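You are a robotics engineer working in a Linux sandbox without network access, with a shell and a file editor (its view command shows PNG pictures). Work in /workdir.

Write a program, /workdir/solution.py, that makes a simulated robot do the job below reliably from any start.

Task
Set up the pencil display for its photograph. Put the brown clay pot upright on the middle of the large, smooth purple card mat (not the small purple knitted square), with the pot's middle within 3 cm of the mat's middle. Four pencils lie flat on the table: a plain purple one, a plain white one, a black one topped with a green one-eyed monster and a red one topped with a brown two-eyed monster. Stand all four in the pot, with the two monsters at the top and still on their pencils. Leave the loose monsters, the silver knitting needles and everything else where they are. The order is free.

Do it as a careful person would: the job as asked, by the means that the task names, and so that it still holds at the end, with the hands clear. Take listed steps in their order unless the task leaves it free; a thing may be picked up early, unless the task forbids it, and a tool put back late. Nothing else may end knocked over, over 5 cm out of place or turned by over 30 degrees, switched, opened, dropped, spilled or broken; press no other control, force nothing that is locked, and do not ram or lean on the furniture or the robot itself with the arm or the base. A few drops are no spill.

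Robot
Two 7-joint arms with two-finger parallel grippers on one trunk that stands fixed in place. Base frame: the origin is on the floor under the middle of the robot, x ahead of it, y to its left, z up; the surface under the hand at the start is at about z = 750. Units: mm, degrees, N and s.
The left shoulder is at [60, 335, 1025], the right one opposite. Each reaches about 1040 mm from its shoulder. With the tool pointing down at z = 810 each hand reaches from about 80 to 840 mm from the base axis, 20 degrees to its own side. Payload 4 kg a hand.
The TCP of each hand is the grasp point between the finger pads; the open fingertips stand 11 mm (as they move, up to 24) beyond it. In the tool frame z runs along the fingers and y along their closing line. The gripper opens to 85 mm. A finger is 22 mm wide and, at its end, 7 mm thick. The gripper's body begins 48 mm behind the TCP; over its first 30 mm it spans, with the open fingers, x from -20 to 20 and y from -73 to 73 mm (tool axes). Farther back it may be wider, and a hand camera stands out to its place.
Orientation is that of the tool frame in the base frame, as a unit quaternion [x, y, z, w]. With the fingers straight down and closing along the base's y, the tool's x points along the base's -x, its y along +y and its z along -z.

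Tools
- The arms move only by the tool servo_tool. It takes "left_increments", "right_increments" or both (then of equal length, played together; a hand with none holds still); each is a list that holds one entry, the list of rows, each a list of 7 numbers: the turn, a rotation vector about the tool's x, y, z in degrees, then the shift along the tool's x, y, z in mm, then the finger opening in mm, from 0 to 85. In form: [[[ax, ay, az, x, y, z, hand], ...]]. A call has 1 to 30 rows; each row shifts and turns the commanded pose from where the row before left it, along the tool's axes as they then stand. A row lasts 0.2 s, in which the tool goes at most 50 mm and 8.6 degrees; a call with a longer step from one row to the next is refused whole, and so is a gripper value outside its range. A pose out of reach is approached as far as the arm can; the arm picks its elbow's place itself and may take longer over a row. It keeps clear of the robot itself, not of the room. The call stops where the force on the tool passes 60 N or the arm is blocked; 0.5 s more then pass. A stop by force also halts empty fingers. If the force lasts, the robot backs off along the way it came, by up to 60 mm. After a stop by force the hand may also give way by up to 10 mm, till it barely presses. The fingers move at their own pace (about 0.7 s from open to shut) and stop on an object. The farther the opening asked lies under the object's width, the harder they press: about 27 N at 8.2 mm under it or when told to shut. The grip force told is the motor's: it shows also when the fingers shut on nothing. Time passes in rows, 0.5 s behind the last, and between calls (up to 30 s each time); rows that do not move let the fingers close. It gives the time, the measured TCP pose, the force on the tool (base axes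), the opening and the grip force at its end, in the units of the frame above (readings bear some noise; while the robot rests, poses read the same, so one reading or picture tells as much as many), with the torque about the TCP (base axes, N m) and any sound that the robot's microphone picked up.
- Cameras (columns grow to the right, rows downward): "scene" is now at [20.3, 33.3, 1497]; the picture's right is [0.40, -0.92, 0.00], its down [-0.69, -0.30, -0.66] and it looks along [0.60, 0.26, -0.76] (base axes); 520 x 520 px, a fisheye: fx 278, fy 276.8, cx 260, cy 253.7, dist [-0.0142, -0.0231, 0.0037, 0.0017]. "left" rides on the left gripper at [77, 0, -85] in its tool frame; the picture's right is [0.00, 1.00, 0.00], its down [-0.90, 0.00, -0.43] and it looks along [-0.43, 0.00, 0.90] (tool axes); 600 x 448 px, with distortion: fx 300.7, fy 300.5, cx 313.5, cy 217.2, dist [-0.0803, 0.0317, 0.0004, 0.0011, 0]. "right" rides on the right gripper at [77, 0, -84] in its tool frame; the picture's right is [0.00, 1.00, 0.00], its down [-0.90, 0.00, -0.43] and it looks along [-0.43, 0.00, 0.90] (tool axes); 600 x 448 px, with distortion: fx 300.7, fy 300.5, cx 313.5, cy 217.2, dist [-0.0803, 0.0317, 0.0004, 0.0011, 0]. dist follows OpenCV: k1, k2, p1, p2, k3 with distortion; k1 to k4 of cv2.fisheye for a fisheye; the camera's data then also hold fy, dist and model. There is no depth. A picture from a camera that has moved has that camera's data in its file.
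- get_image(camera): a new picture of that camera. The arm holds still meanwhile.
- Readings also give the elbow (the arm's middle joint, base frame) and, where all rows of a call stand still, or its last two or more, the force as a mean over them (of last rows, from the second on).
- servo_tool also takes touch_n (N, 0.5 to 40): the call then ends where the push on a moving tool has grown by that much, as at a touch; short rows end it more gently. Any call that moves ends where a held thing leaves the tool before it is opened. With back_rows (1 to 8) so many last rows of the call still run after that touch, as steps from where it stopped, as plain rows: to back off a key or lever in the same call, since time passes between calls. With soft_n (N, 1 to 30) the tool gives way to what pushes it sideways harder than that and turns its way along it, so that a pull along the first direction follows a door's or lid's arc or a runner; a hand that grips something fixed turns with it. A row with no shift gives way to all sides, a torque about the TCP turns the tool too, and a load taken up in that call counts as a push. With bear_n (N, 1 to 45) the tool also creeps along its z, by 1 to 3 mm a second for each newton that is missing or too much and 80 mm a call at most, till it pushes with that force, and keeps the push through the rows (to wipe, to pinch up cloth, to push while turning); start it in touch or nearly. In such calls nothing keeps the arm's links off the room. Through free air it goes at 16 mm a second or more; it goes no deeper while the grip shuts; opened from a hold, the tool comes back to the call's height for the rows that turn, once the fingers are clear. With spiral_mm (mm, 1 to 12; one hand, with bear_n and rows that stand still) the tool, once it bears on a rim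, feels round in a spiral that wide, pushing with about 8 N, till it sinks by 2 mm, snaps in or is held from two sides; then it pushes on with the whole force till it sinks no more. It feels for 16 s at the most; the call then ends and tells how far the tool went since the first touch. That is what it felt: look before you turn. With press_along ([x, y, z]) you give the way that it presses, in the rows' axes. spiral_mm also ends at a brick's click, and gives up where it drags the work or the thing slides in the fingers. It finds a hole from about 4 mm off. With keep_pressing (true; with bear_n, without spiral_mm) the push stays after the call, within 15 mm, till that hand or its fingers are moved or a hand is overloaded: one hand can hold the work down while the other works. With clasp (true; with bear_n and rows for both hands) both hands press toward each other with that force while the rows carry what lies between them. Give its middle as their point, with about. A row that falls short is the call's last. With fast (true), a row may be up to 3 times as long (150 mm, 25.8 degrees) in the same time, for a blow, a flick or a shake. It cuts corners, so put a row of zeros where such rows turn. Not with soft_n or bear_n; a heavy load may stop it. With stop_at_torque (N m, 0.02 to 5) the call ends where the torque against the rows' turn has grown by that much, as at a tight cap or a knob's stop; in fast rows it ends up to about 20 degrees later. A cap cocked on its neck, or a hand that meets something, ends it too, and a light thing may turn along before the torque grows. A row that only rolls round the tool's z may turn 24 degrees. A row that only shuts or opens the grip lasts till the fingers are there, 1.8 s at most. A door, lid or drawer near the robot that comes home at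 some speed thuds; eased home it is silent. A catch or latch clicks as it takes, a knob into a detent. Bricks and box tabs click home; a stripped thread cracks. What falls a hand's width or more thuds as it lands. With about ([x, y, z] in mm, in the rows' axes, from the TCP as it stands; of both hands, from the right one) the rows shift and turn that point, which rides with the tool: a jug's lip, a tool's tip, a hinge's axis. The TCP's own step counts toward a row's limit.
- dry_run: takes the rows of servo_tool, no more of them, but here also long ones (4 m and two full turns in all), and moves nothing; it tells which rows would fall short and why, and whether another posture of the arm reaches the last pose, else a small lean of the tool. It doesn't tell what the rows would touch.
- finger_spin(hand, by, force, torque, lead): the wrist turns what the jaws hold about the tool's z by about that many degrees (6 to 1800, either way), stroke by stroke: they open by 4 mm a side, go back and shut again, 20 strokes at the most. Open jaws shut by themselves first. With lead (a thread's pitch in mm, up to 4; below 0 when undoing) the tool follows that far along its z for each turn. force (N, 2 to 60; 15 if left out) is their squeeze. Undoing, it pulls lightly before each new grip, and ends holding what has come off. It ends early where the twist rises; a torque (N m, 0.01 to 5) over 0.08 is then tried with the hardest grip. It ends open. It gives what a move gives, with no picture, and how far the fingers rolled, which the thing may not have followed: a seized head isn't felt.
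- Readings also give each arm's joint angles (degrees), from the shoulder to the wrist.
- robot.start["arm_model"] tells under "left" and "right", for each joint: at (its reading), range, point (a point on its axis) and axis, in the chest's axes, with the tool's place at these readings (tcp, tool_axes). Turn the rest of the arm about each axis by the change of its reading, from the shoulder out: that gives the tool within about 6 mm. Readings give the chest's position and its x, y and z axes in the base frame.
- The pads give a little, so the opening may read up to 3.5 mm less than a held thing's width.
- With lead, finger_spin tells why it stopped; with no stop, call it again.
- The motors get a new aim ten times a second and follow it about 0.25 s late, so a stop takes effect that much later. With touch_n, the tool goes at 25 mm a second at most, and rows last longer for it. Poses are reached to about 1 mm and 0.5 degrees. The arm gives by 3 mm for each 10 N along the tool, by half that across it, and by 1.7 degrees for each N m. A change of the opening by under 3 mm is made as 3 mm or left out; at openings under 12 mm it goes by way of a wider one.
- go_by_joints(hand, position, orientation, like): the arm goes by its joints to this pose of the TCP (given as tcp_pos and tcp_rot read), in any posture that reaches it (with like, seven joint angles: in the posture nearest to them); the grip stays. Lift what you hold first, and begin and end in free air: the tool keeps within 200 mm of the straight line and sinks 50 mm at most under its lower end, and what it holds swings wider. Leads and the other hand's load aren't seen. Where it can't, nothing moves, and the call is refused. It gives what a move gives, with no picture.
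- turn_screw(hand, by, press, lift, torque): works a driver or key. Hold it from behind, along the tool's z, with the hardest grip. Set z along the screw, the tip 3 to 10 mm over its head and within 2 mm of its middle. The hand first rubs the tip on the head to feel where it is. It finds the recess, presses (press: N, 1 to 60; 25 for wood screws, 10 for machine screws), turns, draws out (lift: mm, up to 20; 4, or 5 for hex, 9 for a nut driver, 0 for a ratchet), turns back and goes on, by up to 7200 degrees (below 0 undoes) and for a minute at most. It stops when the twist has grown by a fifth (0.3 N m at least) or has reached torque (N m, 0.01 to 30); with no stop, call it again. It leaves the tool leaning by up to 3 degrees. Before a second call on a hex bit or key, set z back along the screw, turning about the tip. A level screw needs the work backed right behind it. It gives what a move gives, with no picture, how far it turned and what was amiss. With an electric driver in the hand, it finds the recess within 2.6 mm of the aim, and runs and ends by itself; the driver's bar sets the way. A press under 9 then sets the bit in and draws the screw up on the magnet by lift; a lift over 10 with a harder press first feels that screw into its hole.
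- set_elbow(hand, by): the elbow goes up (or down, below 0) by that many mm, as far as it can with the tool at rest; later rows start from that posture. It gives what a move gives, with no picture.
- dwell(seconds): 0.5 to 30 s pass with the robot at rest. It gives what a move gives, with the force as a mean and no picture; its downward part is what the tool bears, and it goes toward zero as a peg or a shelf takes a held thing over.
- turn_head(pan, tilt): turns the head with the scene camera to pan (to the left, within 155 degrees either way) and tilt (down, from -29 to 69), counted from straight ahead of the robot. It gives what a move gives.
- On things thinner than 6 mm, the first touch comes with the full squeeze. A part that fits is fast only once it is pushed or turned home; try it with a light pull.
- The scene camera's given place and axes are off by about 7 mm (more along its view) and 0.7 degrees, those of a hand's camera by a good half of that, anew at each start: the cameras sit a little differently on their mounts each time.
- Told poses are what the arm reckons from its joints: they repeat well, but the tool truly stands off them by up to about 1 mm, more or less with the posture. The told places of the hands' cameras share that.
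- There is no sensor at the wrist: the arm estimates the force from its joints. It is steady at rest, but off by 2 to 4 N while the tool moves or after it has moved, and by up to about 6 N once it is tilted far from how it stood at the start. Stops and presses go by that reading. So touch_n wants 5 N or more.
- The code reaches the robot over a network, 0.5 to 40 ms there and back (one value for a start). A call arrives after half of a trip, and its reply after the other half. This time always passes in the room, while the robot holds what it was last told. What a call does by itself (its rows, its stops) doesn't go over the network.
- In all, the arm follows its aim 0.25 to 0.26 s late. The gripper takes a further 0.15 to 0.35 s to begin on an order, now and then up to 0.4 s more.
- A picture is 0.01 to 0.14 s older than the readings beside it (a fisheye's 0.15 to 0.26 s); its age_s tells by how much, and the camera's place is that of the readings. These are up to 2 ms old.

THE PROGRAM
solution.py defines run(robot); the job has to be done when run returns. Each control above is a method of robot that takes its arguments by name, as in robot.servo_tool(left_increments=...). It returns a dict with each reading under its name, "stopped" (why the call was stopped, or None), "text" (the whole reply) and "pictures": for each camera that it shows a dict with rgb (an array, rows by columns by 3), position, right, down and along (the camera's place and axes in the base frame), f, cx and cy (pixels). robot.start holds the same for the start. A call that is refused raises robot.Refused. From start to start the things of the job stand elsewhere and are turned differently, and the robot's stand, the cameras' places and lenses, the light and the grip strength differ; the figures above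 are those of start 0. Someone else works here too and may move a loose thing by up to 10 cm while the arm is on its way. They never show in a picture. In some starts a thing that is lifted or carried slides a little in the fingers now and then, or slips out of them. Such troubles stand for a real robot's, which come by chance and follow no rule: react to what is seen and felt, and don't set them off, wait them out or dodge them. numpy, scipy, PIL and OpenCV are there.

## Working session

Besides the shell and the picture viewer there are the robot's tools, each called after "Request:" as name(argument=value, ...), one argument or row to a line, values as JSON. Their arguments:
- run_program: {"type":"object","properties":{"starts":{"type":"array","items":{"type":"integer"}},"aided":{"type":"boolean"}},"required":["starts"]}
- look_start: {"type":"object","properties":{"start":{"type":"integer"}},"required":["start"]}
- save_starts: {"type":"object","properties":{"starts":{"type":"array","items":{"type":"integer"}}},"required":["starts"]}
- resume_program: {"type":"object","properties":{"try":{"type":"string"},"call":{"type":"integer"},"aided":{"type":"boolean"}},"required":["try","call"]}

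Start 0 reads:
time: 0.0
left_tcp_pos: [446.7, 109.8, 1053.3]
left_tcp_rot: [0.0, 1.0, 0.0, 0.0]
left_force: [0.0, 0.0, 0.0]
left_ft_torque: [0.0, 0.0, 0.0]
left_grip_width: 85.2
left_grip_force: 0.1
left_joint angles: [4.7, 23.1, -37.6, 81.1, 14.1, 80.5, 137.7]
left_elbow: [222.1, 324.1, 1413.1]
right_tcp_pos: [505.8, -198.4, 1049.3]
right_tcp_rot: [0.0, 1.0, 0.0, 0.0]
right_force: [0.0, 0.0, 0.0]
right_ft_torque: [0.0, 0.0, 0.0]
right_grip_width: 85.2
right_grip_force: 0.1
right_joint angles: [-13.8, 29.5, -50.7, 77.6, 22.6, 83.2, 144.3]
right_elbow: [254.8, -386.2, 1393.1]
chest position: [0.1, 0.0, 1024.7]
chest axes: [[1.0, 0.0, 0.0], [0.0, 1.0, 0.0], [0.0, 0.0, 1.0]]
head pan, tilt: [23.6, 49.0]
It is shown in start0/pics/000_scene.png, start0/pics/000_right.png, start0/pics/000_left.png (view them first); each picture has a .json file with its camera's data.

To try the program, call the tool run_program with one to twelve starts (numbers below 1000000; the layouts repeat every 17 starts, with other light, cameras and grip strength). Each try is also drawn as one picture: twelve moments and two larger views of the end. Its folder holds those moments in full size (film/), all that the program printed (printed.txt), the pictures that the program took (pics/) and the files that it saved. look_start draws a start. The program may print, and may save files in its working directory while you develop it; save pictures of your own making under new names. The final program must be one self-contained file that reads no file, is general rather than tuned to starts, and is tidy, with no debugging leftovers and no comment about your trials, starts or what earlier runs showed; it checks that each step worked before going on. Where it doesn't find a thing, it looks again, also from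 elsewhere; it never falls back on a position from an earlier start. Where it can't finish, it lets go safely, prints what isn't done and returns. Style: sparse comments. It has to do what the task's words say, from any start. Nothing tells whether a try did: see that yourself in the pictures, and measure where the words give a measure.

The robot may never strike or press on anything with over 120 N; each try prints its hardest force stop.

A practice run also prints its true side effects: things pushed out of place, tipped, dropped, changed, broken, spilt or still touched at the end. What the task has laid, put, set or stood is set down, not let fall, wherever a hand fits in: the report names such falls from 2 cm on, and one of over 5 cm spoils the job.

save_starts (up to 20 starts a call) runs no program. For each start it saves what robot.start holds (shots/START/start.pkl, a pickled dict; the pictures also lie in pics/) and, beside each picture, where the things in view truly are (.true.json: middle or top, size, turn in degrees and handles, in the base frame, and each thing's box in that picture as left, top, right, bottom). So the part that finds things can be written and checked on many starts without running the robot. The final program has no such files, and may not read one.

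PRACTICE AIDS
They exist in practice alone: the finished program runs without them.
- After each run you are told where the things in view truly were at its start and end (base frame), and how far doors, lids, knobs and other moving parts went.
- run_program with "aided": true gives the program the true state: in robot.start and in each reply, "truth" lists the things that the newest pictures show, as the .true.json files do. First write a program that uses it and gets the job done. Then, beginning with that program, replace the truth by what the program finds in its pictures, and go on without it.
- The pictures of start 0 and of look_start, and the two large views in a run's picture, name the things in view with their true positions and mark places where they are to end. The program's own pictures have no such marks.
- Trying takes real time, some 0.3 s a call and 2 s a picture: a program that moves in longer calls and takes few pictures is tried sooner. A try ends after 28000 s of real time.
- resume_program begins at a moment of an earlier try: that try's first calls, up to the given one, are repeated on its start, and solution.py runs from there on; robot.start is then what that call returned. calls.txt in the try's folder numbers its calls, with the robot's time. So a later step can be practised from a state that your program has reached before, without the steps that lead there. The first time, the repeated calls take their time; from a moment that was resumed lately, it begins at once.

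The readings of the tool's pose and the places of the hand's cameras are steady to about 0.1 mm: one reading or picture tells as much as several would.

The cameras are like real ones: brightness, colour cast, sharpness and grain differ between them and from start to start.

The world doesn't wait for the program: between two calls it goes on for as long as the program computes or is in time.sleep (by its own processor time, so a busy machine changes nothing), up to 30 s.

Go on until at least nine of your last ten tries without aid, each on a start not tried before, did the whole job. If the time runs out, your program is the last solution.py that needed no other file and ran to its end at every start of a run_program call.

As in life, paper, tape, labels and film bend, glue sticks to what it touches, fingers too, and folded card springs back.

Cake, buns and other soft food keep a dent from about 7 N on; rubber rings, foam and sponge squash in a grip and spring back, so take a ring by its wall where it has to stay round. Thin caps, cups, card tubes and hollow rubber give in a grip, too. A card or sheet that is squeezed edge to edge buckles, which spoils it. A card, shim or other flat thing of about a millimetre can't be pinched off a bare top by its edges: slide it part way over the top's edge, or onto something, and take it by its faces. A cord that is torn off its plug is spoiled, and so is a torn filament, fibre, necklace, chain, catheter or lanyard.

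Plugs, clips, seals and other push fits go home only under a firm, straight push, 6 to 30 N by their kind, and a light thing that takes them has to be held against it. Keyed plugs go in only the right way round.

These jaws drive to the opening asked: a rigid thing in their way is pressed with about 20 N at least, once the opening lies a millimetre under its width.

```bash
cd /workdir; ls -laR . | head -50; cat start0/pics/*.json; nproc; free -g; python3 -c "import cv2, numpy, scipy, sys; print(cv2.__version__, numpy.__version__, scipy.__version__, sys.version)"; pip list 2>/dev/null
```

```text
.:
total 16
drwxr-xr-x  4 agent agent 4096 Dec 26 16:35 .
drwxr-xr-x 22 root  root  4096 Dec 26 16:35 ..
drwxr-xr-x  2 agent agent 4096 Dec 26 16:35 pics
drwxr-xr-x  3 agent agent 4096 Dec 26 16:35 start0

./pics:
total 8
drwxr-xr-x 2 agent agent 4096 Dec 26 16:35 .
drwxr-xr-x 4 agent agent 4096 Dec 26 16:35 ..

./start0:
total 12
drwxr-xr-x 3 agent agent 4096 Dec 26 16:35 .
drwxr-xr-x 4 agent agent 4096 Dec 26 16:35 ..
drwxr-xr-x 2 agent agent 4096 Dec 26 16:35 pics

./start0/pics:
total 1136
drwxr-xr-x 2 agent agent   4096 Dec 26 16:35 .
drwxr-xr-x 3 agent agent   4096 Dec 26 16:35 ..
-rw-r--r-- 1 agent agent    271 Jan  1  1970 000_left.json
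-rw-r--r-- 1 agent agent 369662 Jan  1  1970 000_left.png
-rw-r--r-- 1 agent agent    266 Jan  1  1970 000_right.json
-rw-r--r-- 1 agent agent 397733 Jan  1  1970 000_right.png
-rw-r--r-- 1 agent agent    268 Jan  1  1970 000_scene.json
-rw-r--r-- 1 agent agent 367534 Jan  1  1970 000_scene.png
{"position": [370.0, 110.1, 1138.0], "right": [-0.0006, 1.0, -0.0008], "down": [0.903, 0.0008, 0.4298], "along": [0.4298, -0.0004, -0.903], "f": 300.7, "cx": 313.5, "cy": 217.2, "fy": 300.5, "dist": [-0.0803, 0.0317, 0.0004, 0.0011, 0], "model": "radial", "age_s": 0.039}{"position": [429.2, -199.0, 1133.3], "right": [0.0, 1.0, -0.0004], "down": [0.9028, 0.0002, 0.43], "along": [0.43, -0.0004, -0.9028], "f": 300.7, "cx": 313.5, "cy": 217.2, "fy": 300.5, "dist": [-0.0803, 0.0317, 0.0004, 0.0011, 0], "model": "radial", "age_s": 0.047}{"position": [20.3, 33.3, 1497.0], "right": [0.4, -0.9165, 0.0], "down": [-0.6921, -0.3021, -0.6555], "along": [0.6008, 0.2622, -0.7552], "f": 278.0, "cx": 260.0, "cy": 253.7, "fy": 276.8, "dist": [-0.0142, -0.0231, 0.0037, 0.0017], "model": "fisheye", "age_s": 0.189}2
               total        used        free      shared  buff/cache   available
Mem:               3           0           3           0           0           3
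Swap:              0           0           0
4.12.0 2.3.5 1.16.1 3.13.15 (main, Aug  5 2026, 12:25:43) [GCC 15.3.0]
```

View /workdir/start0/pics/000_scene.png

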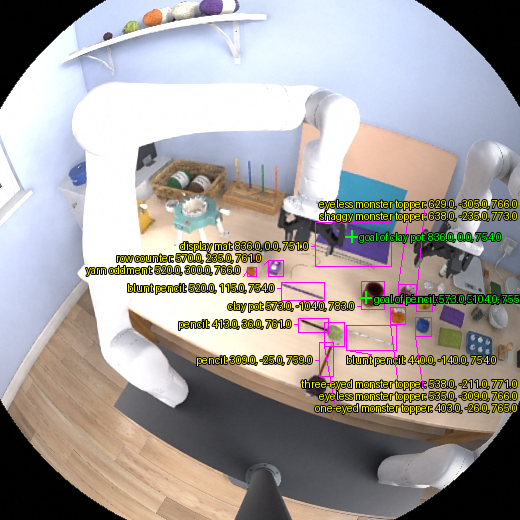

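View /workdir/start0/pics/000_right.png

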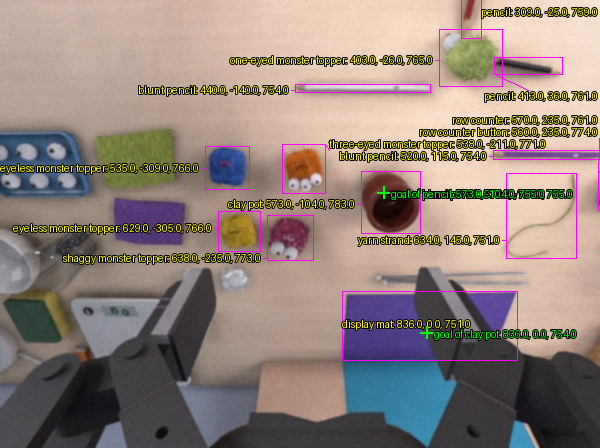

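View /workdir/start0/pics/000_left.png

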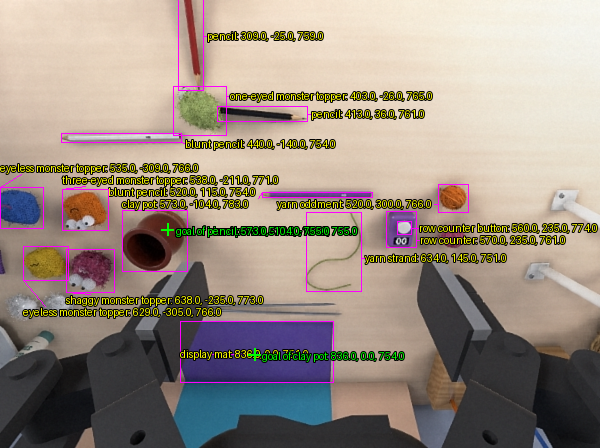

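Request:
save_starts(
  starts=[0,1,2,3,4,5,6,7,8,9,10,11,12,13,14,15,16],
)

```text
shots/0: start.pkl, pics/000_scene.true.json, pics/000_right.true.json, pics/000_left.true.json
shots/1: start.pkl, pics/000_scene.true.json, pics/000_right.true.json, pics/000_left.true.json
shots/2: start.pkl, pics/000_scene.true.json, pics/000_right.true.json, pics/000_left.true.json
shots/3: start.pkl, pics/000_scene.true.json, pics/000_right.true.json, pics/000_left.true.json
shots/4: start.pkl, pics/000_scene.true.json, pics/000_right.true.json, pics/000_left.true.json
shots/5: start.pkl, pics/000_scene.true.json, pics/000_right.true.json, pics/000_left.true.json
shots/6: start.pkl, pics/000_scene.true.json, pics/000_right.true.json, pics/000_left.true.json
shots/7: start.pkl, pics/000_scene.true.json, pics/000_right.true.json, pics/000_left.true.json
shots/8: start.pkl, pics/000_scene.true.json, pics/000_right.true.json, pics/000_left.true.json
shots/9: start.pkl, pics/000_scene.true.json, pics/000_right.true.json, pics/000_left.true.json
shots/10: start.pkl, pics/000_scene.true.json, pics/000_right.true.json, pics/000_left.true.json
shots/11: start.pkl, pics/000_scene.true.json, pics/000_right.true.json, pics/000_left.true.json
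shots/12: start.pkl, pics/000_scene.true.json, pics/000_right.true.json, pics/000_left.true.json
shots/13: start.pkl, pics/000_scene.true.json, pics/000_right.true.json, pics/000_left.true.json
shots/14: start.pkl, pics/000_scene.true.json, pics/000_right.true.json, pics/000_left.true.json
shots/15: start.pkl, pics/000_scene.true.json, pics/000_right.true.json, pics/000_left.true.json
shots/16: start.pkl, pics/000_scene.true.json, pics/000_right.true.json, pics/000_left.true.json
```

```bash
cd /workdir; ls shots/0 shots/0/pics; cat shots/0/pics/000_scene.true.json; echo; python3 -c "
import pickle
s=pickle.load(open('shots/0/start.pkl','rb'))
for k,v in s.items():
    if k=='pictures':
        for c,p in v.items(): print(c,{a:(b if a!='rgb' else b.shape) for a,b in p.items()})
    else: print(k,v)
"
```

```text
shots/0:
pics
start.pkl

shots/0/pics:
000_left.json
000_left.png
000_left.true.json
000_right.json
000_right.png
000_right.true.json
000_scene.json
000_scene.png
000_scene.true.json
{"time_s": 0.0, "things": [{"name": "clay pot", "centre": [573.0, -104.0, 783.0], "size": [66.0, 66.0, 66.0], "yaw": -60.0, "tilt": 0, "foot_top_z": [750.0, 816.0], "box": [361, 281, 384, 309]}, {"name": "display mat", "centre": [836.0, 0.0, 751.0], "size": [290.0, 160.0, 1.0], "yaw": -90.0, "tilt": 0, "foot_top_z": [750.0, 751.0], "box": [315, 222, 391, 266]}, {"name": "blunt pencil", "centre": [520.0, 115.0, 754.0], "size": [7.0, 8.0, 150.0], "yaw": -90.0, "tilt": 90, "foot_top_z": [750.0, 757.0], "box": [281, 282, 324, 300]}, {"name": "clay pot", "top": [573.0, -104.0, 755.0], "size": [34.0, 34.0], "yaw": -60.0}, {"name": "blunt pencil", "centre": [440.0, -140.0, 754.0], "size": [7.0, 8.0, 160.0], "yaw": -90.0, "tilt": 90, "foot_top_z": [750.0, 757.0], "box": [346, 325, 396, 350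]}, {"name": "pencil", "centre": [413.0, 36.0, 761.0], "size": [7.0, 8.0, 135.0], "yaw": -14.0, "tilt": 82, "foot_top_z": [746.0, 776.0], "box": [298, 318, 328, 332]}, {"name": "pencil", "centre": [309.0, -25.0, 759.0], "size": [8.0, 7.0, 157.0], "yaw": -92.0, "tilt": 84, "foot_top_z": [748.0, 771.0], "box": [319, 342, 333, 376]}, {"name": "three-eyed monster topper", "centre": [538.0, -211.0, 771.0], "size": [45.0, 42.0, 48.0], "yaw": -76.0, "tilt": 89, "foot_top_z": [748.0, 794.0], "box": [390, 307, 405, 324]}, {"name": "eyeless monster topper", "centre": [535.0, -309.0, 766.0], "size": [45.0, 32.0, 48.0], "yaw": -98.0, "tilt": 93, "foot_top_z": [748.0, 783.0], "box": [415, 317, 431, 336]}, {"name": "shaggy monster topper", "centre": [638.0, -235.0, 773.0], "size": [45.0, 46.0, 48.0], "yaw": -110.0, "tilt": 92, "foot_top_z": [748.0, 798.0], "box": [398, 284, 416, 304]}, {"name": "one-eyed monster topper", "centre": [403.0, -26.0, 765.0], "size": [43.0, 49.0, 51.0], "yaw": -14.0, "tilt": 82, "foot_top_z": [729.0, 801.0], "box": [324, 322, 344, 346]}, {"name": "row counter button", "centre": [560.0, 235.0, 774.0], "handles": [[560.0, 235.0, 778.0]], "moves": "slides", "axis": [0.0, 0.0, -1.0], "now": -0.0, "shut_open": [0.0, 4.0]}, {"name": "eyeless monster topper", "centre": [629.0, -305.0, 766.0], "size": [46.0, 32.0, 48.0], "yaw": -80.0, "tilt": 92, "foot_top_z": [749.0, 782.0], "box": [416, 295, 432, 311]}, {"name": "row counter", "centre": [570.0, 235.0, 761.0], "size": [36.0, 52.0, 22.0], "yaw": -90.0, "tilt": 0, "foot_top_z": [750.0, 772.0], "box": [268, 260, 283, 276]}, {"name": "yarn oddment", "centre": [520.0, 300.0, 766.0], "size": [33.0, 31.0, 31.0], "yaw": -90.0, "tilt": 0, "foot_top_z": [750.0, 781.0], "box": [247, 267, 256, 276]}, {"name": "yarn strand", "centre":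 [634.0, 145.0, 751.0], "corners": [[684.0, 143.0, 751.0], [583.0, 179.0, 751.0], [548.0, 164.0, 751.0], [665.0, 101.0, 751.0]], "top_z": 751.0}]}
stopped None
text time: 0.0
left_tcp_pos: [446.7, 109.8, 1053.3]
left_tcp_rot: [0.0, 1.0, 0.0, 0.0]
left_force: [0.0, 0.0, 0.0]
left_ft_torque: [0.0, 0.0, 0.0]
left_grip_width: 85.2
left_grip_force: 0.1
left_joint angles: [4.7, 23.1, -37.6, 81.1, 14.1, 80.5, 137.7]
left_elbow: [222.1, 324.1, 1413.1]
right_tcp_pos: [505.8, -198.4, 1049.3]
right_tcp_rot: [0.0, 1.0, 0.0, 0.0]
right_force: [0.0, 0.0, 0.0]
right_ft_torque: [0.0, 0.0, 0.0]
right_grip_width: 85.2
right_grip_force: 0.1
right_joint angles: [-13.8, 29.5, -50.7, 77.6, 22.6, 83.2, 144.3]
right_elbow: [254.8, -386.2, 1393.1]
chest position: [0.1, 0.0, 1024.7]
chest axes: [[1.0, 0.0, 0.0], [0.0, 1.0, 0.0], [0.0, 0.0, 1.0]]
head pan, tilt: [23.6, 49.0]
time 0.0
left_tcp_pos [446.7, 109.8, 1053.3]
left_tcp_rot [0.0, 1.0, 0.0, 0.0]
left_force [0.0, 0.0, 0.0]
left_ft_torque [0.0, 0.0, 0.0]
left_grip_width 85.2
left_grip_force 0.1
left_joint angles [4.7, 23.1, -37.6, 81.1, 14.1, 80.5, 137.7]
left_elbow [222.1, 324.1, 1413.1]
right_tcp_pos [505.8, -198.4, 1049.3]
right_tcp_rot [0.0, 1.0, 0.0, 0.0]
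right_force [0.0, 0.0, 0.0]
right_ft_torque [0.0, 0.0, 0.0]
right_grip_width 85.2
right_grip_force 0.1
right_joint angles [-13.8, 29.5, -50.7, 77.6, 22.6, 83.2, 144.3]
right_elbow [254.8, -386.2, 1393.1]
chest position [0.1, 0.0, 1024.7]
chest axes [[1.0, 0.0, 0.0], [0.0, 1.0, 0.0], [0.0, 0.0, 1.0]]
head pan, tilt [23.6, 49.0]
scene {'position': array([  20.3,   33.3, 1497. ]), 'right': array([ 0.4   , -0.9165,  0.    ]), 'down': array([-0.6921, -0.3021, -0.6555]), 'along': array([ 0.6008,  0.2622, -0.7552]), 'f': 278.0, 'cx': 260.0, 'cy': 253.7, 'fy': 276.8, 'dist': array([-0.0142, -0.0231,  0.0037,  0.0017]), 'model': 'fisheye', 'age_s': 0.189, 'rgb': (520, 520, 3)}
right {'position': array([ 429.2, -199. , 1133.3]), 'right': array([ 0.e+00,  1.e+00, -4.e-04]), 'down': array([9.028e-01, 2.000e-04, 4.300e-01]), 'along': array([ 4.300e-01, -4.000e-04, -9.028e-01]), 'f': 300.7, 'cx': 313.5, 'cy': 217.2, 'fy': 300.5, 'dist': array([-0.0803,  0.0317,  0.0004,  0.0011,  0.    ]), 'model': 'radial', 'age_s': 0.047, 'rgb': (448, 600, 3)}
left {'position': array([ 370. ,  110.1, 1138. ]), 'right': array([-6.e-04,  1.e+00, -8.e-04]), 'down': array([9.030e-01, 8.000e-04, 4.298e-01]), 'along': array([ 4.298e-01, -4.000e-04, -9.030e-01]), 'f': 300.7, 'cx': 313.5, 'cy': 217.2, 'fy': 300.5, 'dist': array([-0.0803,  0.0317,  0.0004,  0.0011,  0.    ]), 'model': 'radial', 'age_s': 0.039, 'rgb': (448, 600, 3)}
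arm_model {'left': {'at': [4.66, 23.11, -37.57, 81.13, 14.06, 80.46, 137.66], 'range': [[-175.0, 175.0], [-126.0, 126.0], [-175.0, 175.0], [2.0, 145.0], [-175.0, 175.0], [-117.0, 117.0], [-175.0, 175.0]], 'point': [[60.0, 330.0, -128.4], [60.4, 335.4, 0.0], [143.3, 335.0, 193.5], [221.6, 323.5, 388.5], [369.6, 180.4, 355.5], [446.8, 110.0, 338.0], [446.7, 109.8, 170.6]], 'axis': [[0.0, 0.0, -1.0], [0.0812, 0.9967, 0.0], [0.3912, -0.0319, 0.9197], [0.6234, 0.7444, -0.2394], [0.7292, -0.6639, -0.1655], [0.6732, 0.7394, 0.0002], [0.0003, 0.0, -1.0]], 'slides': [False, False, False, False, False, False, False], 'tcp': [446.7, 109.8, 28.5], 'tool_axes': [[-1.0, -0.0004, -0.0003], [-0.0004, 1.0, 0.0], [0.0003, 0.0, -1.0]]}, 'right': {'at': [-13.81, 29.53, -50.66, 77.55, 22.59, 83.2, 144.3], 'range': [[-175.0, 175.0], [-126.0, 126.0], [-175.0, 175.0], [2.0, 145.0], [-175.0, 175.0], [-117.0, 117.0], [-175.0, 175.0]], 'point': [[60.0, -330.0, -128.4], [58.7, -335.2, 0.0], [157.9, -366.2, 183.0], [255.4, -386.0, 368.5], [420.3, -260.3, 346.4], [505.7, -198.8, 334.0], [505.7, -198.6, 166.5]], 'axis': [[0.0, 0.0, 1.0], [0.2387, 0.9711, 0.0], [-0.4787, 0.1177, -0.8701], [-0.502, 0.7763, 0.3812], [-0.8065, -0.5794, 0.1176], [-0.5834, 0.8122, -0.0002], [-0.0008, -0.0003, 1.0]], 'slides': [False, False, False, False, False, False, False], 'tcp': [505.8, -198.5, 24.5], 'tool_axes': [[-1.0, 0.0001, -0.0008], [0.0001, 1.0, 0.0003], [0.0008, 0.0003, -1.0]]}}
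```

```bash
cd /workdir; cat > dump.py <<'E'
import json,pickle,sys
for s in range(17):
    st=pickle.load(open(f'shots/{s}/start.pkl','rb'))
    print('== ',s,st['left_tcp_pos'],st['right_tcp_pos'],st['head pan, tilt'],st['chest position'], st['left_tcp_rot'])
    seen={}
    for c in ['scene','left','right']:
        for t in json.load(open(f'shots/{s}/pics/000_{c}.true.json'))['things']:
            if 'centre' in t: seen[(t['name'],tuple(t['centre']))]=t
    for k,t in sorted(seen.items()):
        if any(w in k[0] for w in ['pot','mat','pencil','one-eyed','two-eyed','needle']):
            print('   ',t['name'],t['centre'],t.get('size'),t.get('yaw'),t.get('tilt'),t.get('foot_top_z'))
    print('    others:',[(k[0][:9],int(k[1][0]),int(k[1][1])) for k in sorted(seen) if not any(w in k[0] for w in ['pot','mat','pencil','one-eyed','two-eyed','needle'])])
E
python3 dump.py
```

```text
==  0 [446.7, 109.8, 1053.3] [505.8, -198.4, 1049.3] [23.6, 49.0] [0.1, 0.0, 1024.7] [0.0, 1.0, 0.0, 0.0]
    blunt pencil [440.0, -140.0, 754.0] [7.0, 8.0, 160.0] -90.0 90 [750.0, 757.0]
    blunt pencil [520.0, 115.0, 754.0] [7.0, 8.0, 150.0] -90.0 90 [750.0, 757.0]
    clay pot [573.0, -104.0, 783.0] [66.0, 66.0, 66.0] -60.0 0 [750.0, 816.0]
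    display mat [836.0, 0.0, 751.0] [290.0, 160.0, 1.0] -90.0 0 [750.0, 751.0]
    one-eyed monster topper [403.0, -26.0, 765.0] [43.0, 49.0, 51.0] -14.0 82 [729.0, 801.0]
    pencil [309.0, -25.0, 759.0] [8.0, 7.0, 157.0] -92.0 84 [748.0, 771.0]
    pencil [413.0, 36.0, 761.0] [7.0, 8.0, 135.0] -14.0 82 [746.0, 776.0]
    others: [('eyeless m', 535, -309), ('eyeless m', 629, -305), ('row count', 570, 235), ('row count', 560, 235), ('shaggy mo', 638, -235), ('three-eye', 538, -211), ('yarn oddm', 520, 300), ('yarn stra', 634, 145)]
==  1 [492.1, 230.1, 1063.9] [448.8, -98.5, 1033.2] [12.2, 38.5] [-0.0, -0.1, 1024.7] [0.001, 1.0, -0.001, 0.0]
    blunt pencil [440.0, -90.0, 754.0] [7.0, 8.0, 160.0] -90.0 90 [750.0, 757.0]
    blunt pencil [520.0, 165.0, 754.0] [7.0, 8.0, 150.0] -90.0 90 [750.0, 757.0]
    clay pot [627.0, 57.0, 783.0] [66.0, 66.0, 66.0] -46.0 0 [750.0, 816.0]
    display mat [836.0, 50.0, 751.0] [290.0, 160.0, 1.0] -90.0 0 [750.0, 751.0]
    one-eyed monster topper [403.0, 24.0, 765.0] [43.0, 49.0, 51.0] -14.0 82 [729.0, 801.0]
    pencil [309.0, 25.0, 759.0] [8.0, 7.0, 157.0] -92.0 84 [748.0, 771.0]
    pencil [413.0, 86.0, 761.0] [7.0, 8.0, 135.0] -14.0 82 [746.0, 776.0]
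    others: [('eyeless m', 535, -259), ('knitting ', 590, 481), ('row count', 570, 285), ('row count', 560, 285), ('shaggy mo', 638, -185), ('three-eye', 538, -161), ('yarn oddm', 520, 350), ('yarn oddm', 580, 362)]
==  2 [479.0, 256.8, 1009.9] [519.6, -157.5, 1003.1] [-7.5, 58.8] [0.0, 0.2, 1025.0] [0.0, 1.0, -0.001, 0.0]
    blunt pencil [440.0, -90.0, 754.0] [7.0, 8.0, 160.0] -90.0 90 [750.0, 757.0]
    blunt pencil [520.0, 165.0, 754.0] [7.0, 8.0, 150.0] -90.0 90 [750.0, 757.0]
    clay pot [543.0, -56.0, 783.0] [66.0, 66.0, 66.0] 98.0 0 [750.0, 816.0]
    display mat [836.0, 50.0, 751.0] [290.0, 160.0, 1.0] -90.0 0 [750.0, 751.0]
    pencil [309.0, 25.0, 759.0] [8.0, 7.0, 157.0] -92.0 84 [748.0, 771.0]
    pencil [413.0, 86.0, 761.0] [7.0, 8.0, 135.0] -14.0 82 [746.0, 776.0]
    others: [('eyeless m', 535, -259), ('eyeless m', 629, -256), ('knitting ', 590, 481), ('row count', 570, 285), ('row count', 560, 285), ('shaggy mo', 638, -185), ('three-eye', 538, -161), ('yarn oddm', 520, 350), ('yarn oddm', 580, 362)]
==  3 [533.6, 102.0, 1016.9] [497.5, -219.2, 1022.9] [10.4, 36.6] [-0.2, -0.0, 1024.8] [0.0, 1.0, 0.0, -0.001]
    blunt pencil [490.0, -190.0, 754.0] [7.0, 8.0, 160.0] -90.0 90 [750.0, 757.0]
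    blunt pencil [570.0, 65.0, 754.0] [7.0, 8.0, 150.0] -90.0 90 [750.0, 757.0]
    clay pot [692.0, -107.0, 783.0] [66.0, 66.0, 66.0] 175.0 0 [750.0, 816.0]
    display mat [886.0, -50.0, 751.0] [290.0, 160.0, 1.0] -90.0 0 [750.0, 751.0]
    one-eyed monster topper [453.0, -76.0, 765.0] [43.0, 49.0, 51.0] -14.0 82 [729.0, 801.0]
    pencil [359.0, -75.0, 759.0] [8.0, 7.0, 157.0] -92.0 84 [748.0, 771.0]
    pencil [463.0, -14.0, 761.0] [7.0, 8.0, 135.0] -14.0 82 [746.0, 776.0]
    others: [('eyeless m', 585, -359), ('knitting ', 640, 381), ('row count', 620, 185), ('row count', 610, 185), ('three-eye', 588, -261), ('yarn oddm', 570, 250), ('yarn oddm', 630, 262), ('yarn stra', 684, 95)]
==  4 [497.0, 219.9, 993.6] [489.8, -235.9, 1029.6] [27.0, 48.6] [0.1, -0.1, 1024.8] [0.0, 1.0, 0.0, 0.0]
    blunt pencil [490.0, -140.0, 754.0] [7.0, 8.0, 160.0] -90.0 90 [750.0, 757.0]
    blunt pencil [570.0, 115.0, 754.0] [7.0, 8.0, 150.0] -90.0 90 [750.0, 757.0]
    clay pot [702.0, -98.0, 783.0] [66.0, 66.0, 66.0] -158.0 0 [750.0, 816.0]
    display mat [886.0, 0.0, 751.0] [290.0, 160.0, 1.0] -90.0 0 [750.0, 751.0]
    pencil [359.0, -25.0, 759.0] [8.0, 7.0, 157.0] -92.0 84 [748.0, 771.0]
    pencil [463.0, 36.0, 761.0] [7.0, 8.0, 135.0] -14.0 82 [746.0, 776.0]
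    others: [('eyeless m', 585, -309), ('knitting ', 640, 431), ('row count', 620, 235), ('row count', 610, 235), ('three-eye', 588, -211), ('yarn oddm', 570, 300), ('yarn oddm', 630, 312), ('yarn oddm', 690, 300), ('yarn stra', 684, 145)]
==  5 [442.0, 127.5, 1063.8] [471.4, -269.7, 1021.2] [24.4, 68.8] [-0.0, -0.0, 1024.9] [-0.001, 1.0, 0.0, 0.0]
    blunt pencil [440.0, -190.0, 754.0] [7.0, 8.0, 160.0] -90.0 90 [750.0, 757.0]
    blunt pencil [520.0, 65.0, 754.0] [7.0, 8.0, 150.0] -90.0 90 [750.0, 757.0]
    clay pot [547.0, -150.0, 783.0] [66.0, 66.0, 66.0] -78.0 0 [750.0, 816.0]
    display mat [836.0, -50.0, 751.0] [290.0, 160.0, 1.0] -90.0 0 [750.0, 751.0]
    one-eyed monster topper [403.0, -76.0, 765.0] [43.0, 49.0, 51.0] -14.0 82 [729.0, 801.0]
    pencil [309.0, -75.0, 759.0] [8.0, 7.0, 157.0] -92.0 84 [748.0, 771.0]
    pencil [413.0, -14.0, 761.0] [7.0, 8.0, 135.0] -14.0 82 [746.0, 776.0]
    others: [('eyeless m', 535, -359), ('eyeless m', 629, -356), ('knitting ', 590, 381), ('row count', 570, 185), ('row count', 560, 185), ('shaggy mo', 638, -285), ('three-eye', 538, -261), ('yarn oddm', 520, 250)]
==  6 [520.9, 154.0, 1000.9] [513.0, -178.8, 974.3] [-0.2, 45.9] [-0.2, 0.1, 1024.6] [0.0, 1.0, 0.0, 0.0]
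    blunt pencil [440.0, -140.0, 754.0] [7.0, 8.0, 160.0] -90.0 90 [750.0, 757.0]
    blunt pencil [520.0, 115.0, 754.0] [7.0, 8.0, 150.0] -90.0 90 [750.0, 757.0]
    clay pot [562.0, -28.0, 783.0] [66.0, 66.0, 66.0] -128.0 0 [750.0, 816.0]
    display mat [836.0, 0.0, 751.0] [290.0, 160.0, 1.0] -90.0 0 [750.0, 751.0]
    one-eyed monster topper [403.0, -26.0, 765.0] [43.0, 49.0, 51.0] -14.0 82 [729.0, 801.0]
    pencil [309.0, -25.0, 759.0] [8.0, 7.0, 157.0] -92.0 84 [748.0, 771.0]
    pencil [413.0, 36.0, 761.0] [7.0, 8.0, 135.0] -14.0 82 [746.0, 776.0]
    others: [('eyeless m', 535, -309), ('eyeless m', 629, -306), ('row count', 570, 235), ('row count', 560, 235), ('shaggy mo', 638, -235), ('three-eye', 538, -211), ('yarn oddm', 520, 300), ('yarn stra', 634, 145)]
==  7 [525.2, 138.4, 991.9] [483.0, -251.0, 1017.5] [-16.3, 60.6] [-0.1, -0.1, 1024.9] [0.0, 1.0, 0.0, -0.001]
    blunt pencil [440.0, -140.0, 754.0] [7.0, 8.0, 160.0] -90.0 90 [750.0, 757.0]
    blunt pencil [520.0, 115.0, 754.0] [7.0, 8.0, 150.0] -90.0 90 [750.0, 757.0]
    clay pot [587.0, -112.0, 783.0] [66.0, 66.0, 66.0] -22.0 0 [750.0, 816.0]
    display mat [836.0, 0.0, 751.0] [290.0, 160.0, 1.0] -90.0 0 [750.0, 751.0]
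    pencil [309.0, -25.0, 759.0] [8.0, 7.0, 157.0] -92.0 84 [748.0, 771.0]
    pencil [413.0, 36.0, 761.0] [7.0, 8.0, 135.0] -14.0 82 [746.0, 776.0]
    others: [('eyeless m', 535, -309), ('eyeless m', 629, -306), ('row count', 570, 235), ('row count', 560, 235), ('shaggy mo', 638, -235), ('three-eye', 538, -211), ('yarn oddm', 520, 300), ('yarn oddm', 580, 312), ('yarn stra', 634, 145)]
==  8 [503.2, 204.5, 971.1] [553.3, -249.9, 968.6] [18.3, 65.4] [0.1, 0.0, 1025.0] [0.001, 1.0, 0.001, 0.001]
    blunt pencil [440.0, -140.0, 754.0] [7.0, 8.0, 160.0] -90.0 90 [750.0, 757.0]
    blunt pencil [520.0, 115.0, 754.0] [7.0, 8.0, 150.0] -90.0 90 [750.0, 757.0]
    clay pot [559.0, -34.0, 783.0] [66.0, 66.0, 66.0] -158.0 0 [750.0, 816.0]
    display mat [836.0, 0.0, 751.0] [290.0, 160.0, 1.0] -90.0 0 [750.0, 751.0]
    pencil [309.0, -25.0, 759.0] [8.0, 7.0, 157.0] -92.0 84 [748.0, 771.0]
    pencil [413.0, 36.0, 761.0] [7.0, 8.0, 135.0] -14.0 82 [746.0, 776.0]
    others: [('eyeless m', 535, -309), ('eyeless m', 629, -306), ('knitting ', 590, 431), ('row count', 570, 235), ('row count', 560, 235), ('shaggy mo', 638, -235), ('three-eye', 538, -211), ('yarn oddm', 520, 300), ('yarn oddm', 580, 312)]
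==  9 [453.2, 79.2, 1048.3] [445.1, -312.2, 1045.8] [9.8, 68.8] [0.1, -0.1, 1024.8] [0.0, 1.0, 0.0, 0.0]
    blunt pencil [440.0, -190.0, 754.0] [7.0, 8.0, 160.0] -90.0 90 [750.0, 757.0]
    blunt pencil [520.0, 65.0, 754.0] [7.0, 8.0, 150.0] -90.0 90 [750.0, 757.0]
    clay pot [546.0, -133.0, 783.0] [66.0, 66.0, 66.0] 163.0 0 [750.0, 816.0]
    display mat [836.0, -50.0, 751.0] [290.0, 160.0, 1.0] -90.0 0 [750.0, 751.0]
    one-eyed monster topper [403.0, -76.0, 765.0] [43.0, 49.0, 51.0] -14.0 82 [729.0, 801.0]
    pencil [309.0, -75.0, 759.0] [8.0, 7.0, 157.0] -92.0 84 [748.0, 771.0]
    pencil [413.0, -14.0, 761.0] [7.0, 8.0, 135.0] -14.0 82 [746.0, 776.0]
    others: [('eyeless m', 535, -359), ('eyeless m', 629, -356), ('row count', 570, 185), ('row count', 560, 185), ('shaggy mo', 638, -285), ('three-eye', 538, -261), ('yarn oddm', 520, 250), ('yarn stra', 634, 95)]
==  10 [505.1, 199.3, 1033.4] [516.7, -297.6, 989.0] [-21.8, 63.2] [-0.4, -0.1, 1024.8] [0.001, 1.0, 0.0, 0.0]
    blunt pencil [440.0, -140.0, 754.0] [7.0, 8.0, 160.0] -90.0 90 [750.0, 757.0]
    blunt pencil [520.0, 115.0, 754.0] [7.0, 8.0, 150.0] -90.0 90 [750.0, 757.0]
    clay pot [625.0, -92.0, 783.0] [66.0, 66.0, 66.0] 49.0 0 [750.0, 816.0]
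    display mat [836.0, 0.0, 751.0] [290.0, 160.0, 1.0] -90.0 0 [750.0, 751.0]
    pencil [309.0, -25.0, 759.0] [8.0, 7.0, 157.0] -92.0 84 [748.0, 771.0]
    pencil [413.0, 36.0, 761.0] [7.0, 8.0, 135.0] -14.0 82 [746.0, 776.0]
    others: [('eyeless m', 535, -309), ('eyeless m', 629, -306), ('knitted s', 526, -434), ('knitting ', 590, 431), ('row count', 570, 235), ('row count', 560, 235), ('shaggy mo', 638, -235), ('three-eye', 538, -211), ('yarn oddm', 520, 300)]
==  11 [553.7, 294.1, 983.7] [502.8, -205.5, 1036.0] [-10.9, 68.8] [-0.1, 0.1, 1024.8] [0.0, 1.0, 0.0, 0.001]
    blunt pencil [440.0, -90.0, 754.0] [7.0, 8.0, 160.0] -90.0 90 [750.0, 757.0]
    blunt pencil [520.0, 165.0, 754.0] [7.0, 8.0, 150.0] -90.0 90 [750.0, 757.0]
    clay pot [653.0, -11.0, 783.0] [66.0, 66.0, 66.0] 73.0 0 [750.0, 816.0]
    display mat [836.0, 50.0, 751.0] [290.0, 160.0, 1.0] -90.0 0 [750.0, 751.0]
    pencil [309.0, 25.0, 759.0] [8.0, 7.0, 157.0] -92.0 84 [748.0, 771.0]
    pencil [413.0, 86.0, 761.0] [7.0, 8.0, 135.0] -14.0 82 [746.0, 776.0]
    others: [('eyeless m', 535, -259), ('knitting ', 590, 481), ('row count', 570, 285), ('row count', 560, 285), ('three-eye', 538, -161), ('yarn oddm', 520, 350), ('yarn oddm', 580, 362), ('yarn oddm', 640, 350), ('yarn stra', 634, 195)]
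==  12 [486.1, 242.4, 1016.7] [484.2, -246.9, 1003.8] [-30.6, 42.4] [0.1, -0.1, 1024.7] [0.001, 1.0, 0.0, 0.0]
    blunt pencil [440.0, -140.0, 754.0] [7.0, 8.0, 160.0] -90.0 90 [750.0, 757.0]
    blunt pencil [520.0, 115.0, 754.0] [7.0, 8.0, 150.0] -90.0 90 [750.0, 757.0]
    clay pot [613.0, 7.0, 783.0] [66.0, 66.0, 66.0] 139.0 0 [750.0, 816.0]
    display mat [836.0, 0.0, 751.0] [290.0, 160.0, 1.0] -90.0 0 [750.0, 751.0]
    pencil [309.0, -25.0, 759.0] [8.0, 7.0, 157.0] -92.0 84 [748.0, 771.0]
    pencil [413.0, 36.0, 761.0] [7.0, 8.0, 135.0] -14.0 82 [746.0, 776.0]
    others: [('eyeless m', 535, -309), ('eyeless m', 629, -306), ('knitting ', 590, 431), ('row count', 570, 235), ('row count', 560, 235), ('shaggy mo', 638, -235), ('three-eye', 538, -211), ('yarn oddm', 520, 300), ('yarn oddm', 580, 312)]
==  13 [519.7, 159.7, 993.5] [504.0, -203.6, 1023.6] [-3.5, 60.2] [-0.0, 0.1, 1024.7] [0.0, 1.0, 0.0, 0.001]
    blunt pencil [440.0, -140.0, 754.0] [7.0, 8.0, 160.0] -90.0 90 [750.0, 757.0]
    blunt pencil [520.0, 115.0, 754.0] [7.0, 8.0, 150.0] -90.0 90 [750.0, 757.0]
    clay pot [542.0, -69.0, 783.0] [66.0, 66.0, 66.0] 137.0 0 [750.0, 816.0]
    display mat [836.0, 0.0, 751.0] [290.0, 160.0, 1.0] -90.0 0 [750.0, 751.0]
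    pencil [309.0, -25.0, 759.0] [8.0, 7.0, 157.0] -92.0 84 [748.0, 771.0]
    pencil [413.0, 36.0, 761.0] [7.0, 8.0, 135.0] -14.0 82 [746.0, 776.0]
    others: [('eyeless m', 535, -309), ('knitting ', 590, 431), ('row count', 570, 235), ('row count', 560, 235), ('shaggy mo', 638, -235), ('three-eye', 538, -211), ('yarn oddm', 520, 300), ('yarn oddm', 580, 312), ('yarn stra', 634, 145)]
==  14 [496.9, 220.5, 1026.0] [476.6, -260.7, 1025.4] [-20.4, 67.7] [0.1, -0.0, 1024.8] [0.0, 1.0, 0.0, 0.0]
    blunt pencil [440.0, -140.0, 754.0] [7.0, 8.0, 160.0] -90.0 90 [750.0, 757.0]
    blunt pencil [520.0, 115.0, 754.0] [7.0, 8.0, 150.0] -90.0 90 [750.0, 757.0]
    clay pot [650.0, -24.0, 783.0] [66.0, 66.0, 66.0] -73.0 0 [750.0, 816.0]
    display mat [836.0, 0.0, 751.0] [290.0, 160.0, 1.0] -90.0 0 [750.0, 751.0]
    pencil [309.0, -25.0, 759.0] [8.0, 7.0, 157.0] -92.0 84 [748.0, 771.0]
    pencil [413.0, 36.0, 761.0] [7.0, 8.0, 135.0] -14.0 82 [746.0, 776.0]
    others: [('eyeless m', 535, -309), ('eyeless m', 629, -306), ('knitting ', 590, 431), ('row count', 570, 235), ('row count', 560, 235), ('shaggy mo', 638, -235), ('three-eye', 538, -211), ('yarn oddm', 520, 300), ('yarn oddm', 580, 312)]
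==  15 [531.2, 115.2, 1023.7] [445.2, -310.5, 1062.7] [13.2, 40.8] [0.0, 0.0, 1024.7] [0.0, 1.0, 0.0, 0.0]
    blunt pencil [440.0, -190.0, 754.0] [7.0, 8.0, 160.0] -90.0 90 [750.0, 757.0]
    blunt pencil [520.0, 65.0, 754.0] [7.0, 8.0, 150.0] -90.0 90 [750.0, 757.0]
    clay pot [600.0, -157.0, 783.0] [66.0, 66.0, 66.0] 97.0 0 [750.0, 816.0]
    display mat [836.0, -50.0, 751.0] [290.0, 160.0, 1.0] -90.0 0 [750.0, 751.0]
    pencil [309.0, -75.0, 759.0] [8.0, 7.0, 157.0] -92.0 84 [748.0, 771.0]
    pencil [413.0, -14.0, 761.0] [7.0, 8.0, 135.0] -14.0 82 [746.0, 776.0]
    others: [('eyeless m', 535, -359), ('knitting ', 590, 381), ('row count', 570, 185), ('row count', 560, 185), ('three-eye', 538, -261), ('yarn oddm', 520, 250), ('yarn oddm', 580, 262), ('yarn oddm', 640, 250), ('yarn stra', 634, 95)]
==  16 [521.2, 154.5, 1001.9] [480.6, -254.8, 1020.9] [-34.3, 60.9] [-0.2, 0.0, 1024.7] [0.0, 1.0, 0.0, 0.001]
    blunt pencil [440.0, -140.0, 754.0] [7.0, 8.0, 160.0] -90.0 90 [750.0, 757.0]
    blunt pencil [520.0, 115.0, 754.0] [7.0, 8.0, 150.0] -90.0 90 [750.0, 757.0]
    clay pot [562.0, -119.0, 783.0] [66.0, 66.0, 66.0] -27.0 0 [750.0, 816.0]
    display mat [836.0, 0.0, 751.0] [290.0, 160.0, 1.0] -90.0 0 [750.0, 751.0]
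    pencil [309.0, -25.0, 759.0] [8.0, 7.0, 157.0] -92.0 84 [748.0, 771.0]
    pencil [413.0, 36.0, 761.0] [7.0, 8.0, 135.0] -14.0 82 [746.0, 776.0]
    others: [('eyeless m', 535, -309), ('knitting ', 590, 431), ('row count', 570, 235), ('row count', 560, 235), ('shaggy mo', 638, -235), ('three-eye', 538, -211), ('yarn oddm', 520, 300), ('yarn oddm', 580, 312), ('yarn stra', 634, 145)]
```

```bash
cd /workdir; python3 -c "
from PIL import Image
for g in range(3):
    im=Image.new('RGB',(520*3,520*2))
    for i in range(6):
        s=g*6+i
        if s<17: im.paste(Image.open(f'shots/{s}/pics/000_scene.png'),(520*(i%3),520*(i//3)))
    im.save(f'/tmp/sc{g}.png')
"
```

```text
(no output)
```

View /tmp/sc0.png

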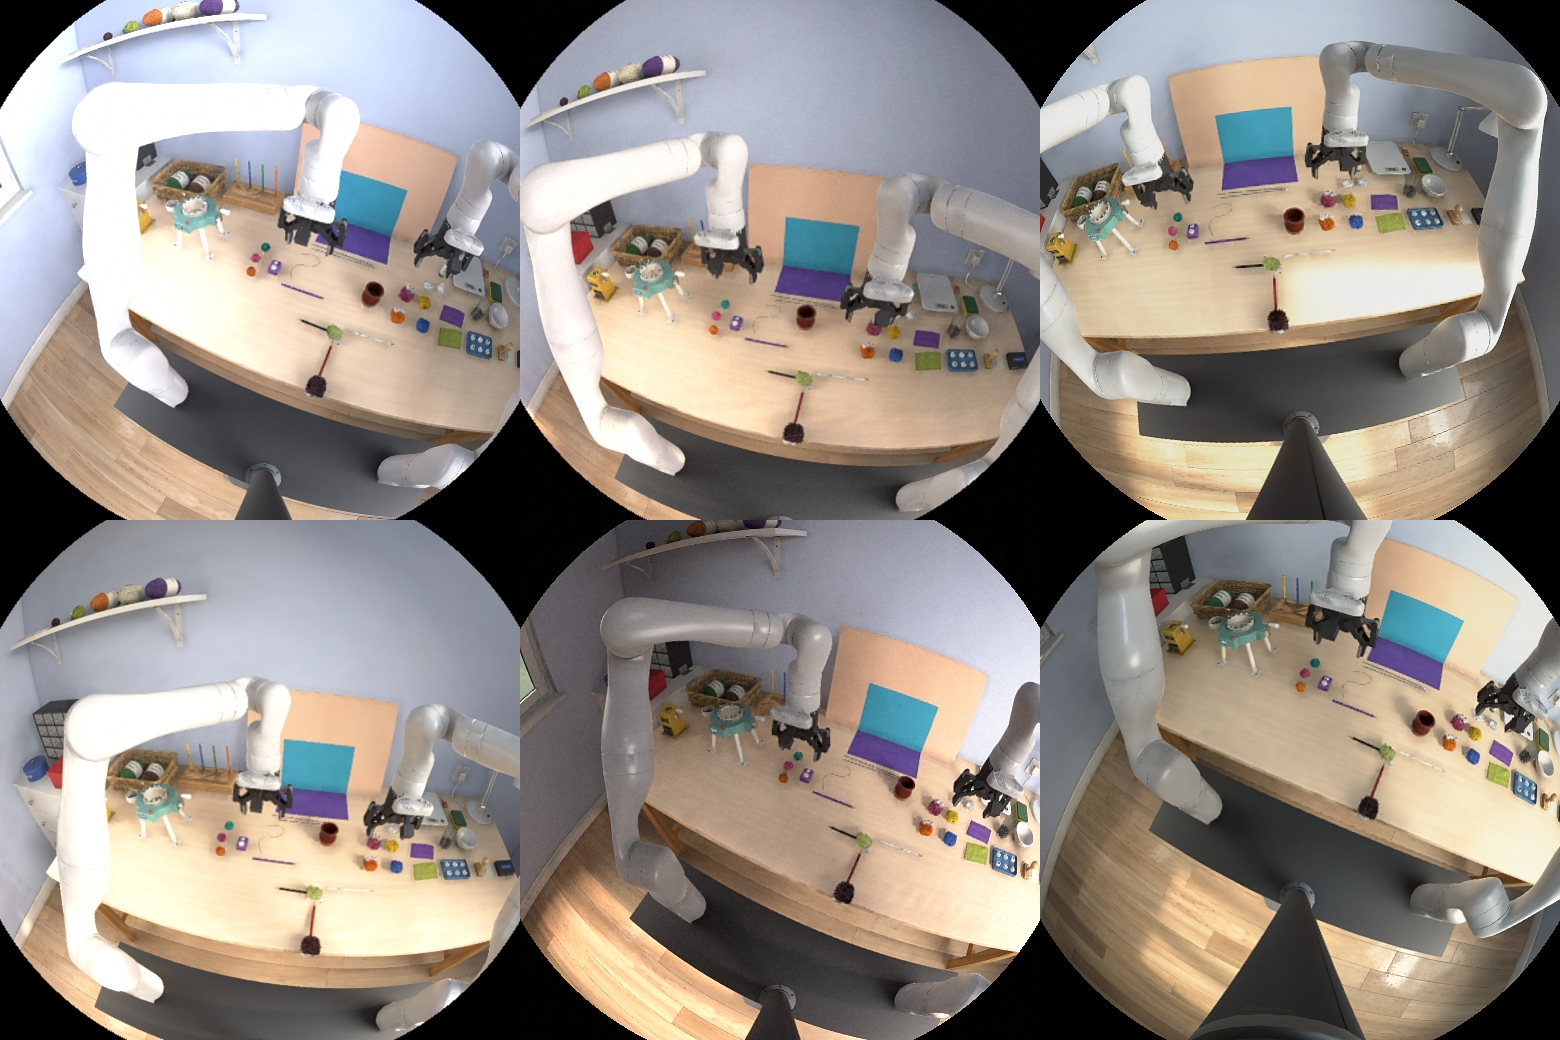

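```bash
cd /workdir; python3 -c "
from PIL import Image
im=Image.new('RGB',(1800,896))
for i,(s,c) in enumerate([(0,'left'),(2,'right'),(4,'right'),(6,'right'),(8,'left'),(13,'right')]):
    im.paste(Image.open(f'shots/{s}/pics/000_{c}.png'),(600*(i%3),448*(i//3)))
im.save('/tmp/h.png')
"
```

```text
(no output)
```

View /tmp/h.png

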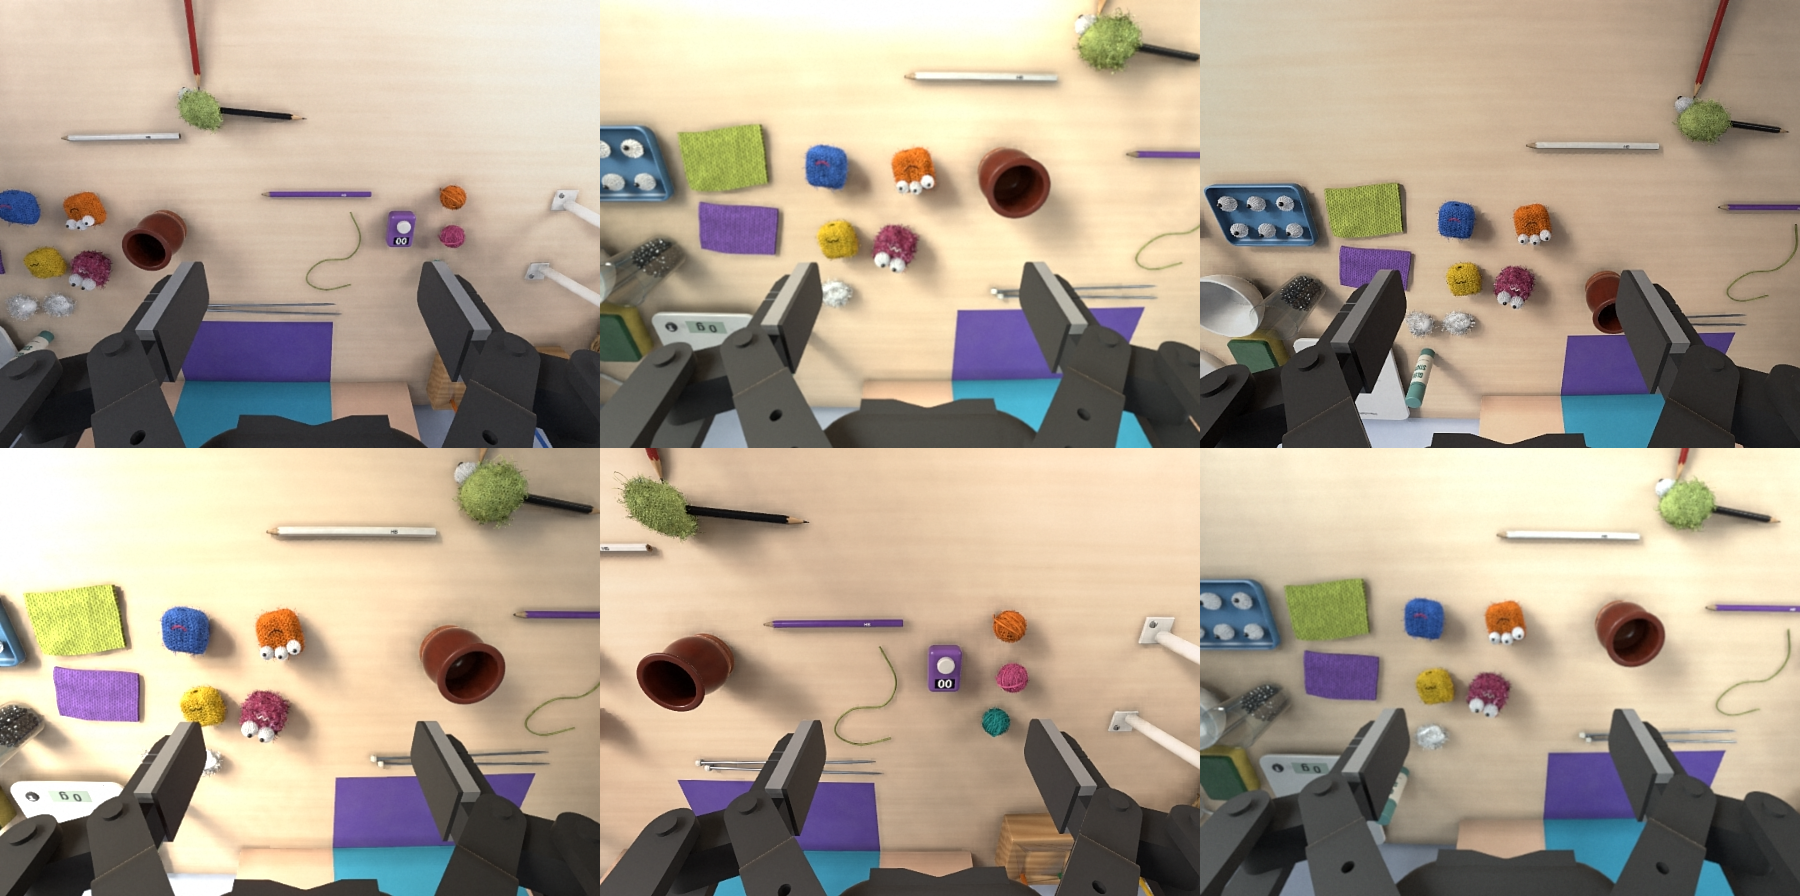

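Request:
look_start(
  start=3,
)

```text
time: 0.0
left_tcp_pos: [533.6, 102.0, 1016.9]
left_tcp_rot: [0.0, 1.0, 0.0, -0.001]
left_force: [0.0, 0.0, 0.0]
left_ft_torque: [0.0, 0.0, 0.0]
left_grip_width: 85.1
left_grip_force: 0.1
left_joint angles: [8.9, 34.5, -31.4, 68.9, 17.4, 81.2, 141.6]
left_elbow: [294.0, 299.9, 1372.9]
right_tcp_pos: [497.5, -219.2, 1022.9]
right_tcp_rot: [0.001, 1.0, 0.0, 0.001]
right_force: [0.0, 0.0, 0.0]
right_ft_torque: [0.0, 0.0, 0.0]
right_grip_width: 85.1
right_grip_force: 0.1
right_joint angles: [-22.5, 32.9, -61.8, 83.8, 29.1, 80.5, 139.8]
right_elbow: [262.9, -424.1, 1380.9]
chest position: [-0.2, -0.0, 1024.8]
chest axes: [[1.0, -0.0002, 0.0], [0.0002, 1.0, 0.0], [0.0, 0.0, 1.0]]
head pan, tilt: [10.4, 36.6]
pictures: runs/002_start3/pics/000_scene.png, runs/002_start3/pics/000_right.png, runs/002_start3/pics/000_left.png
```

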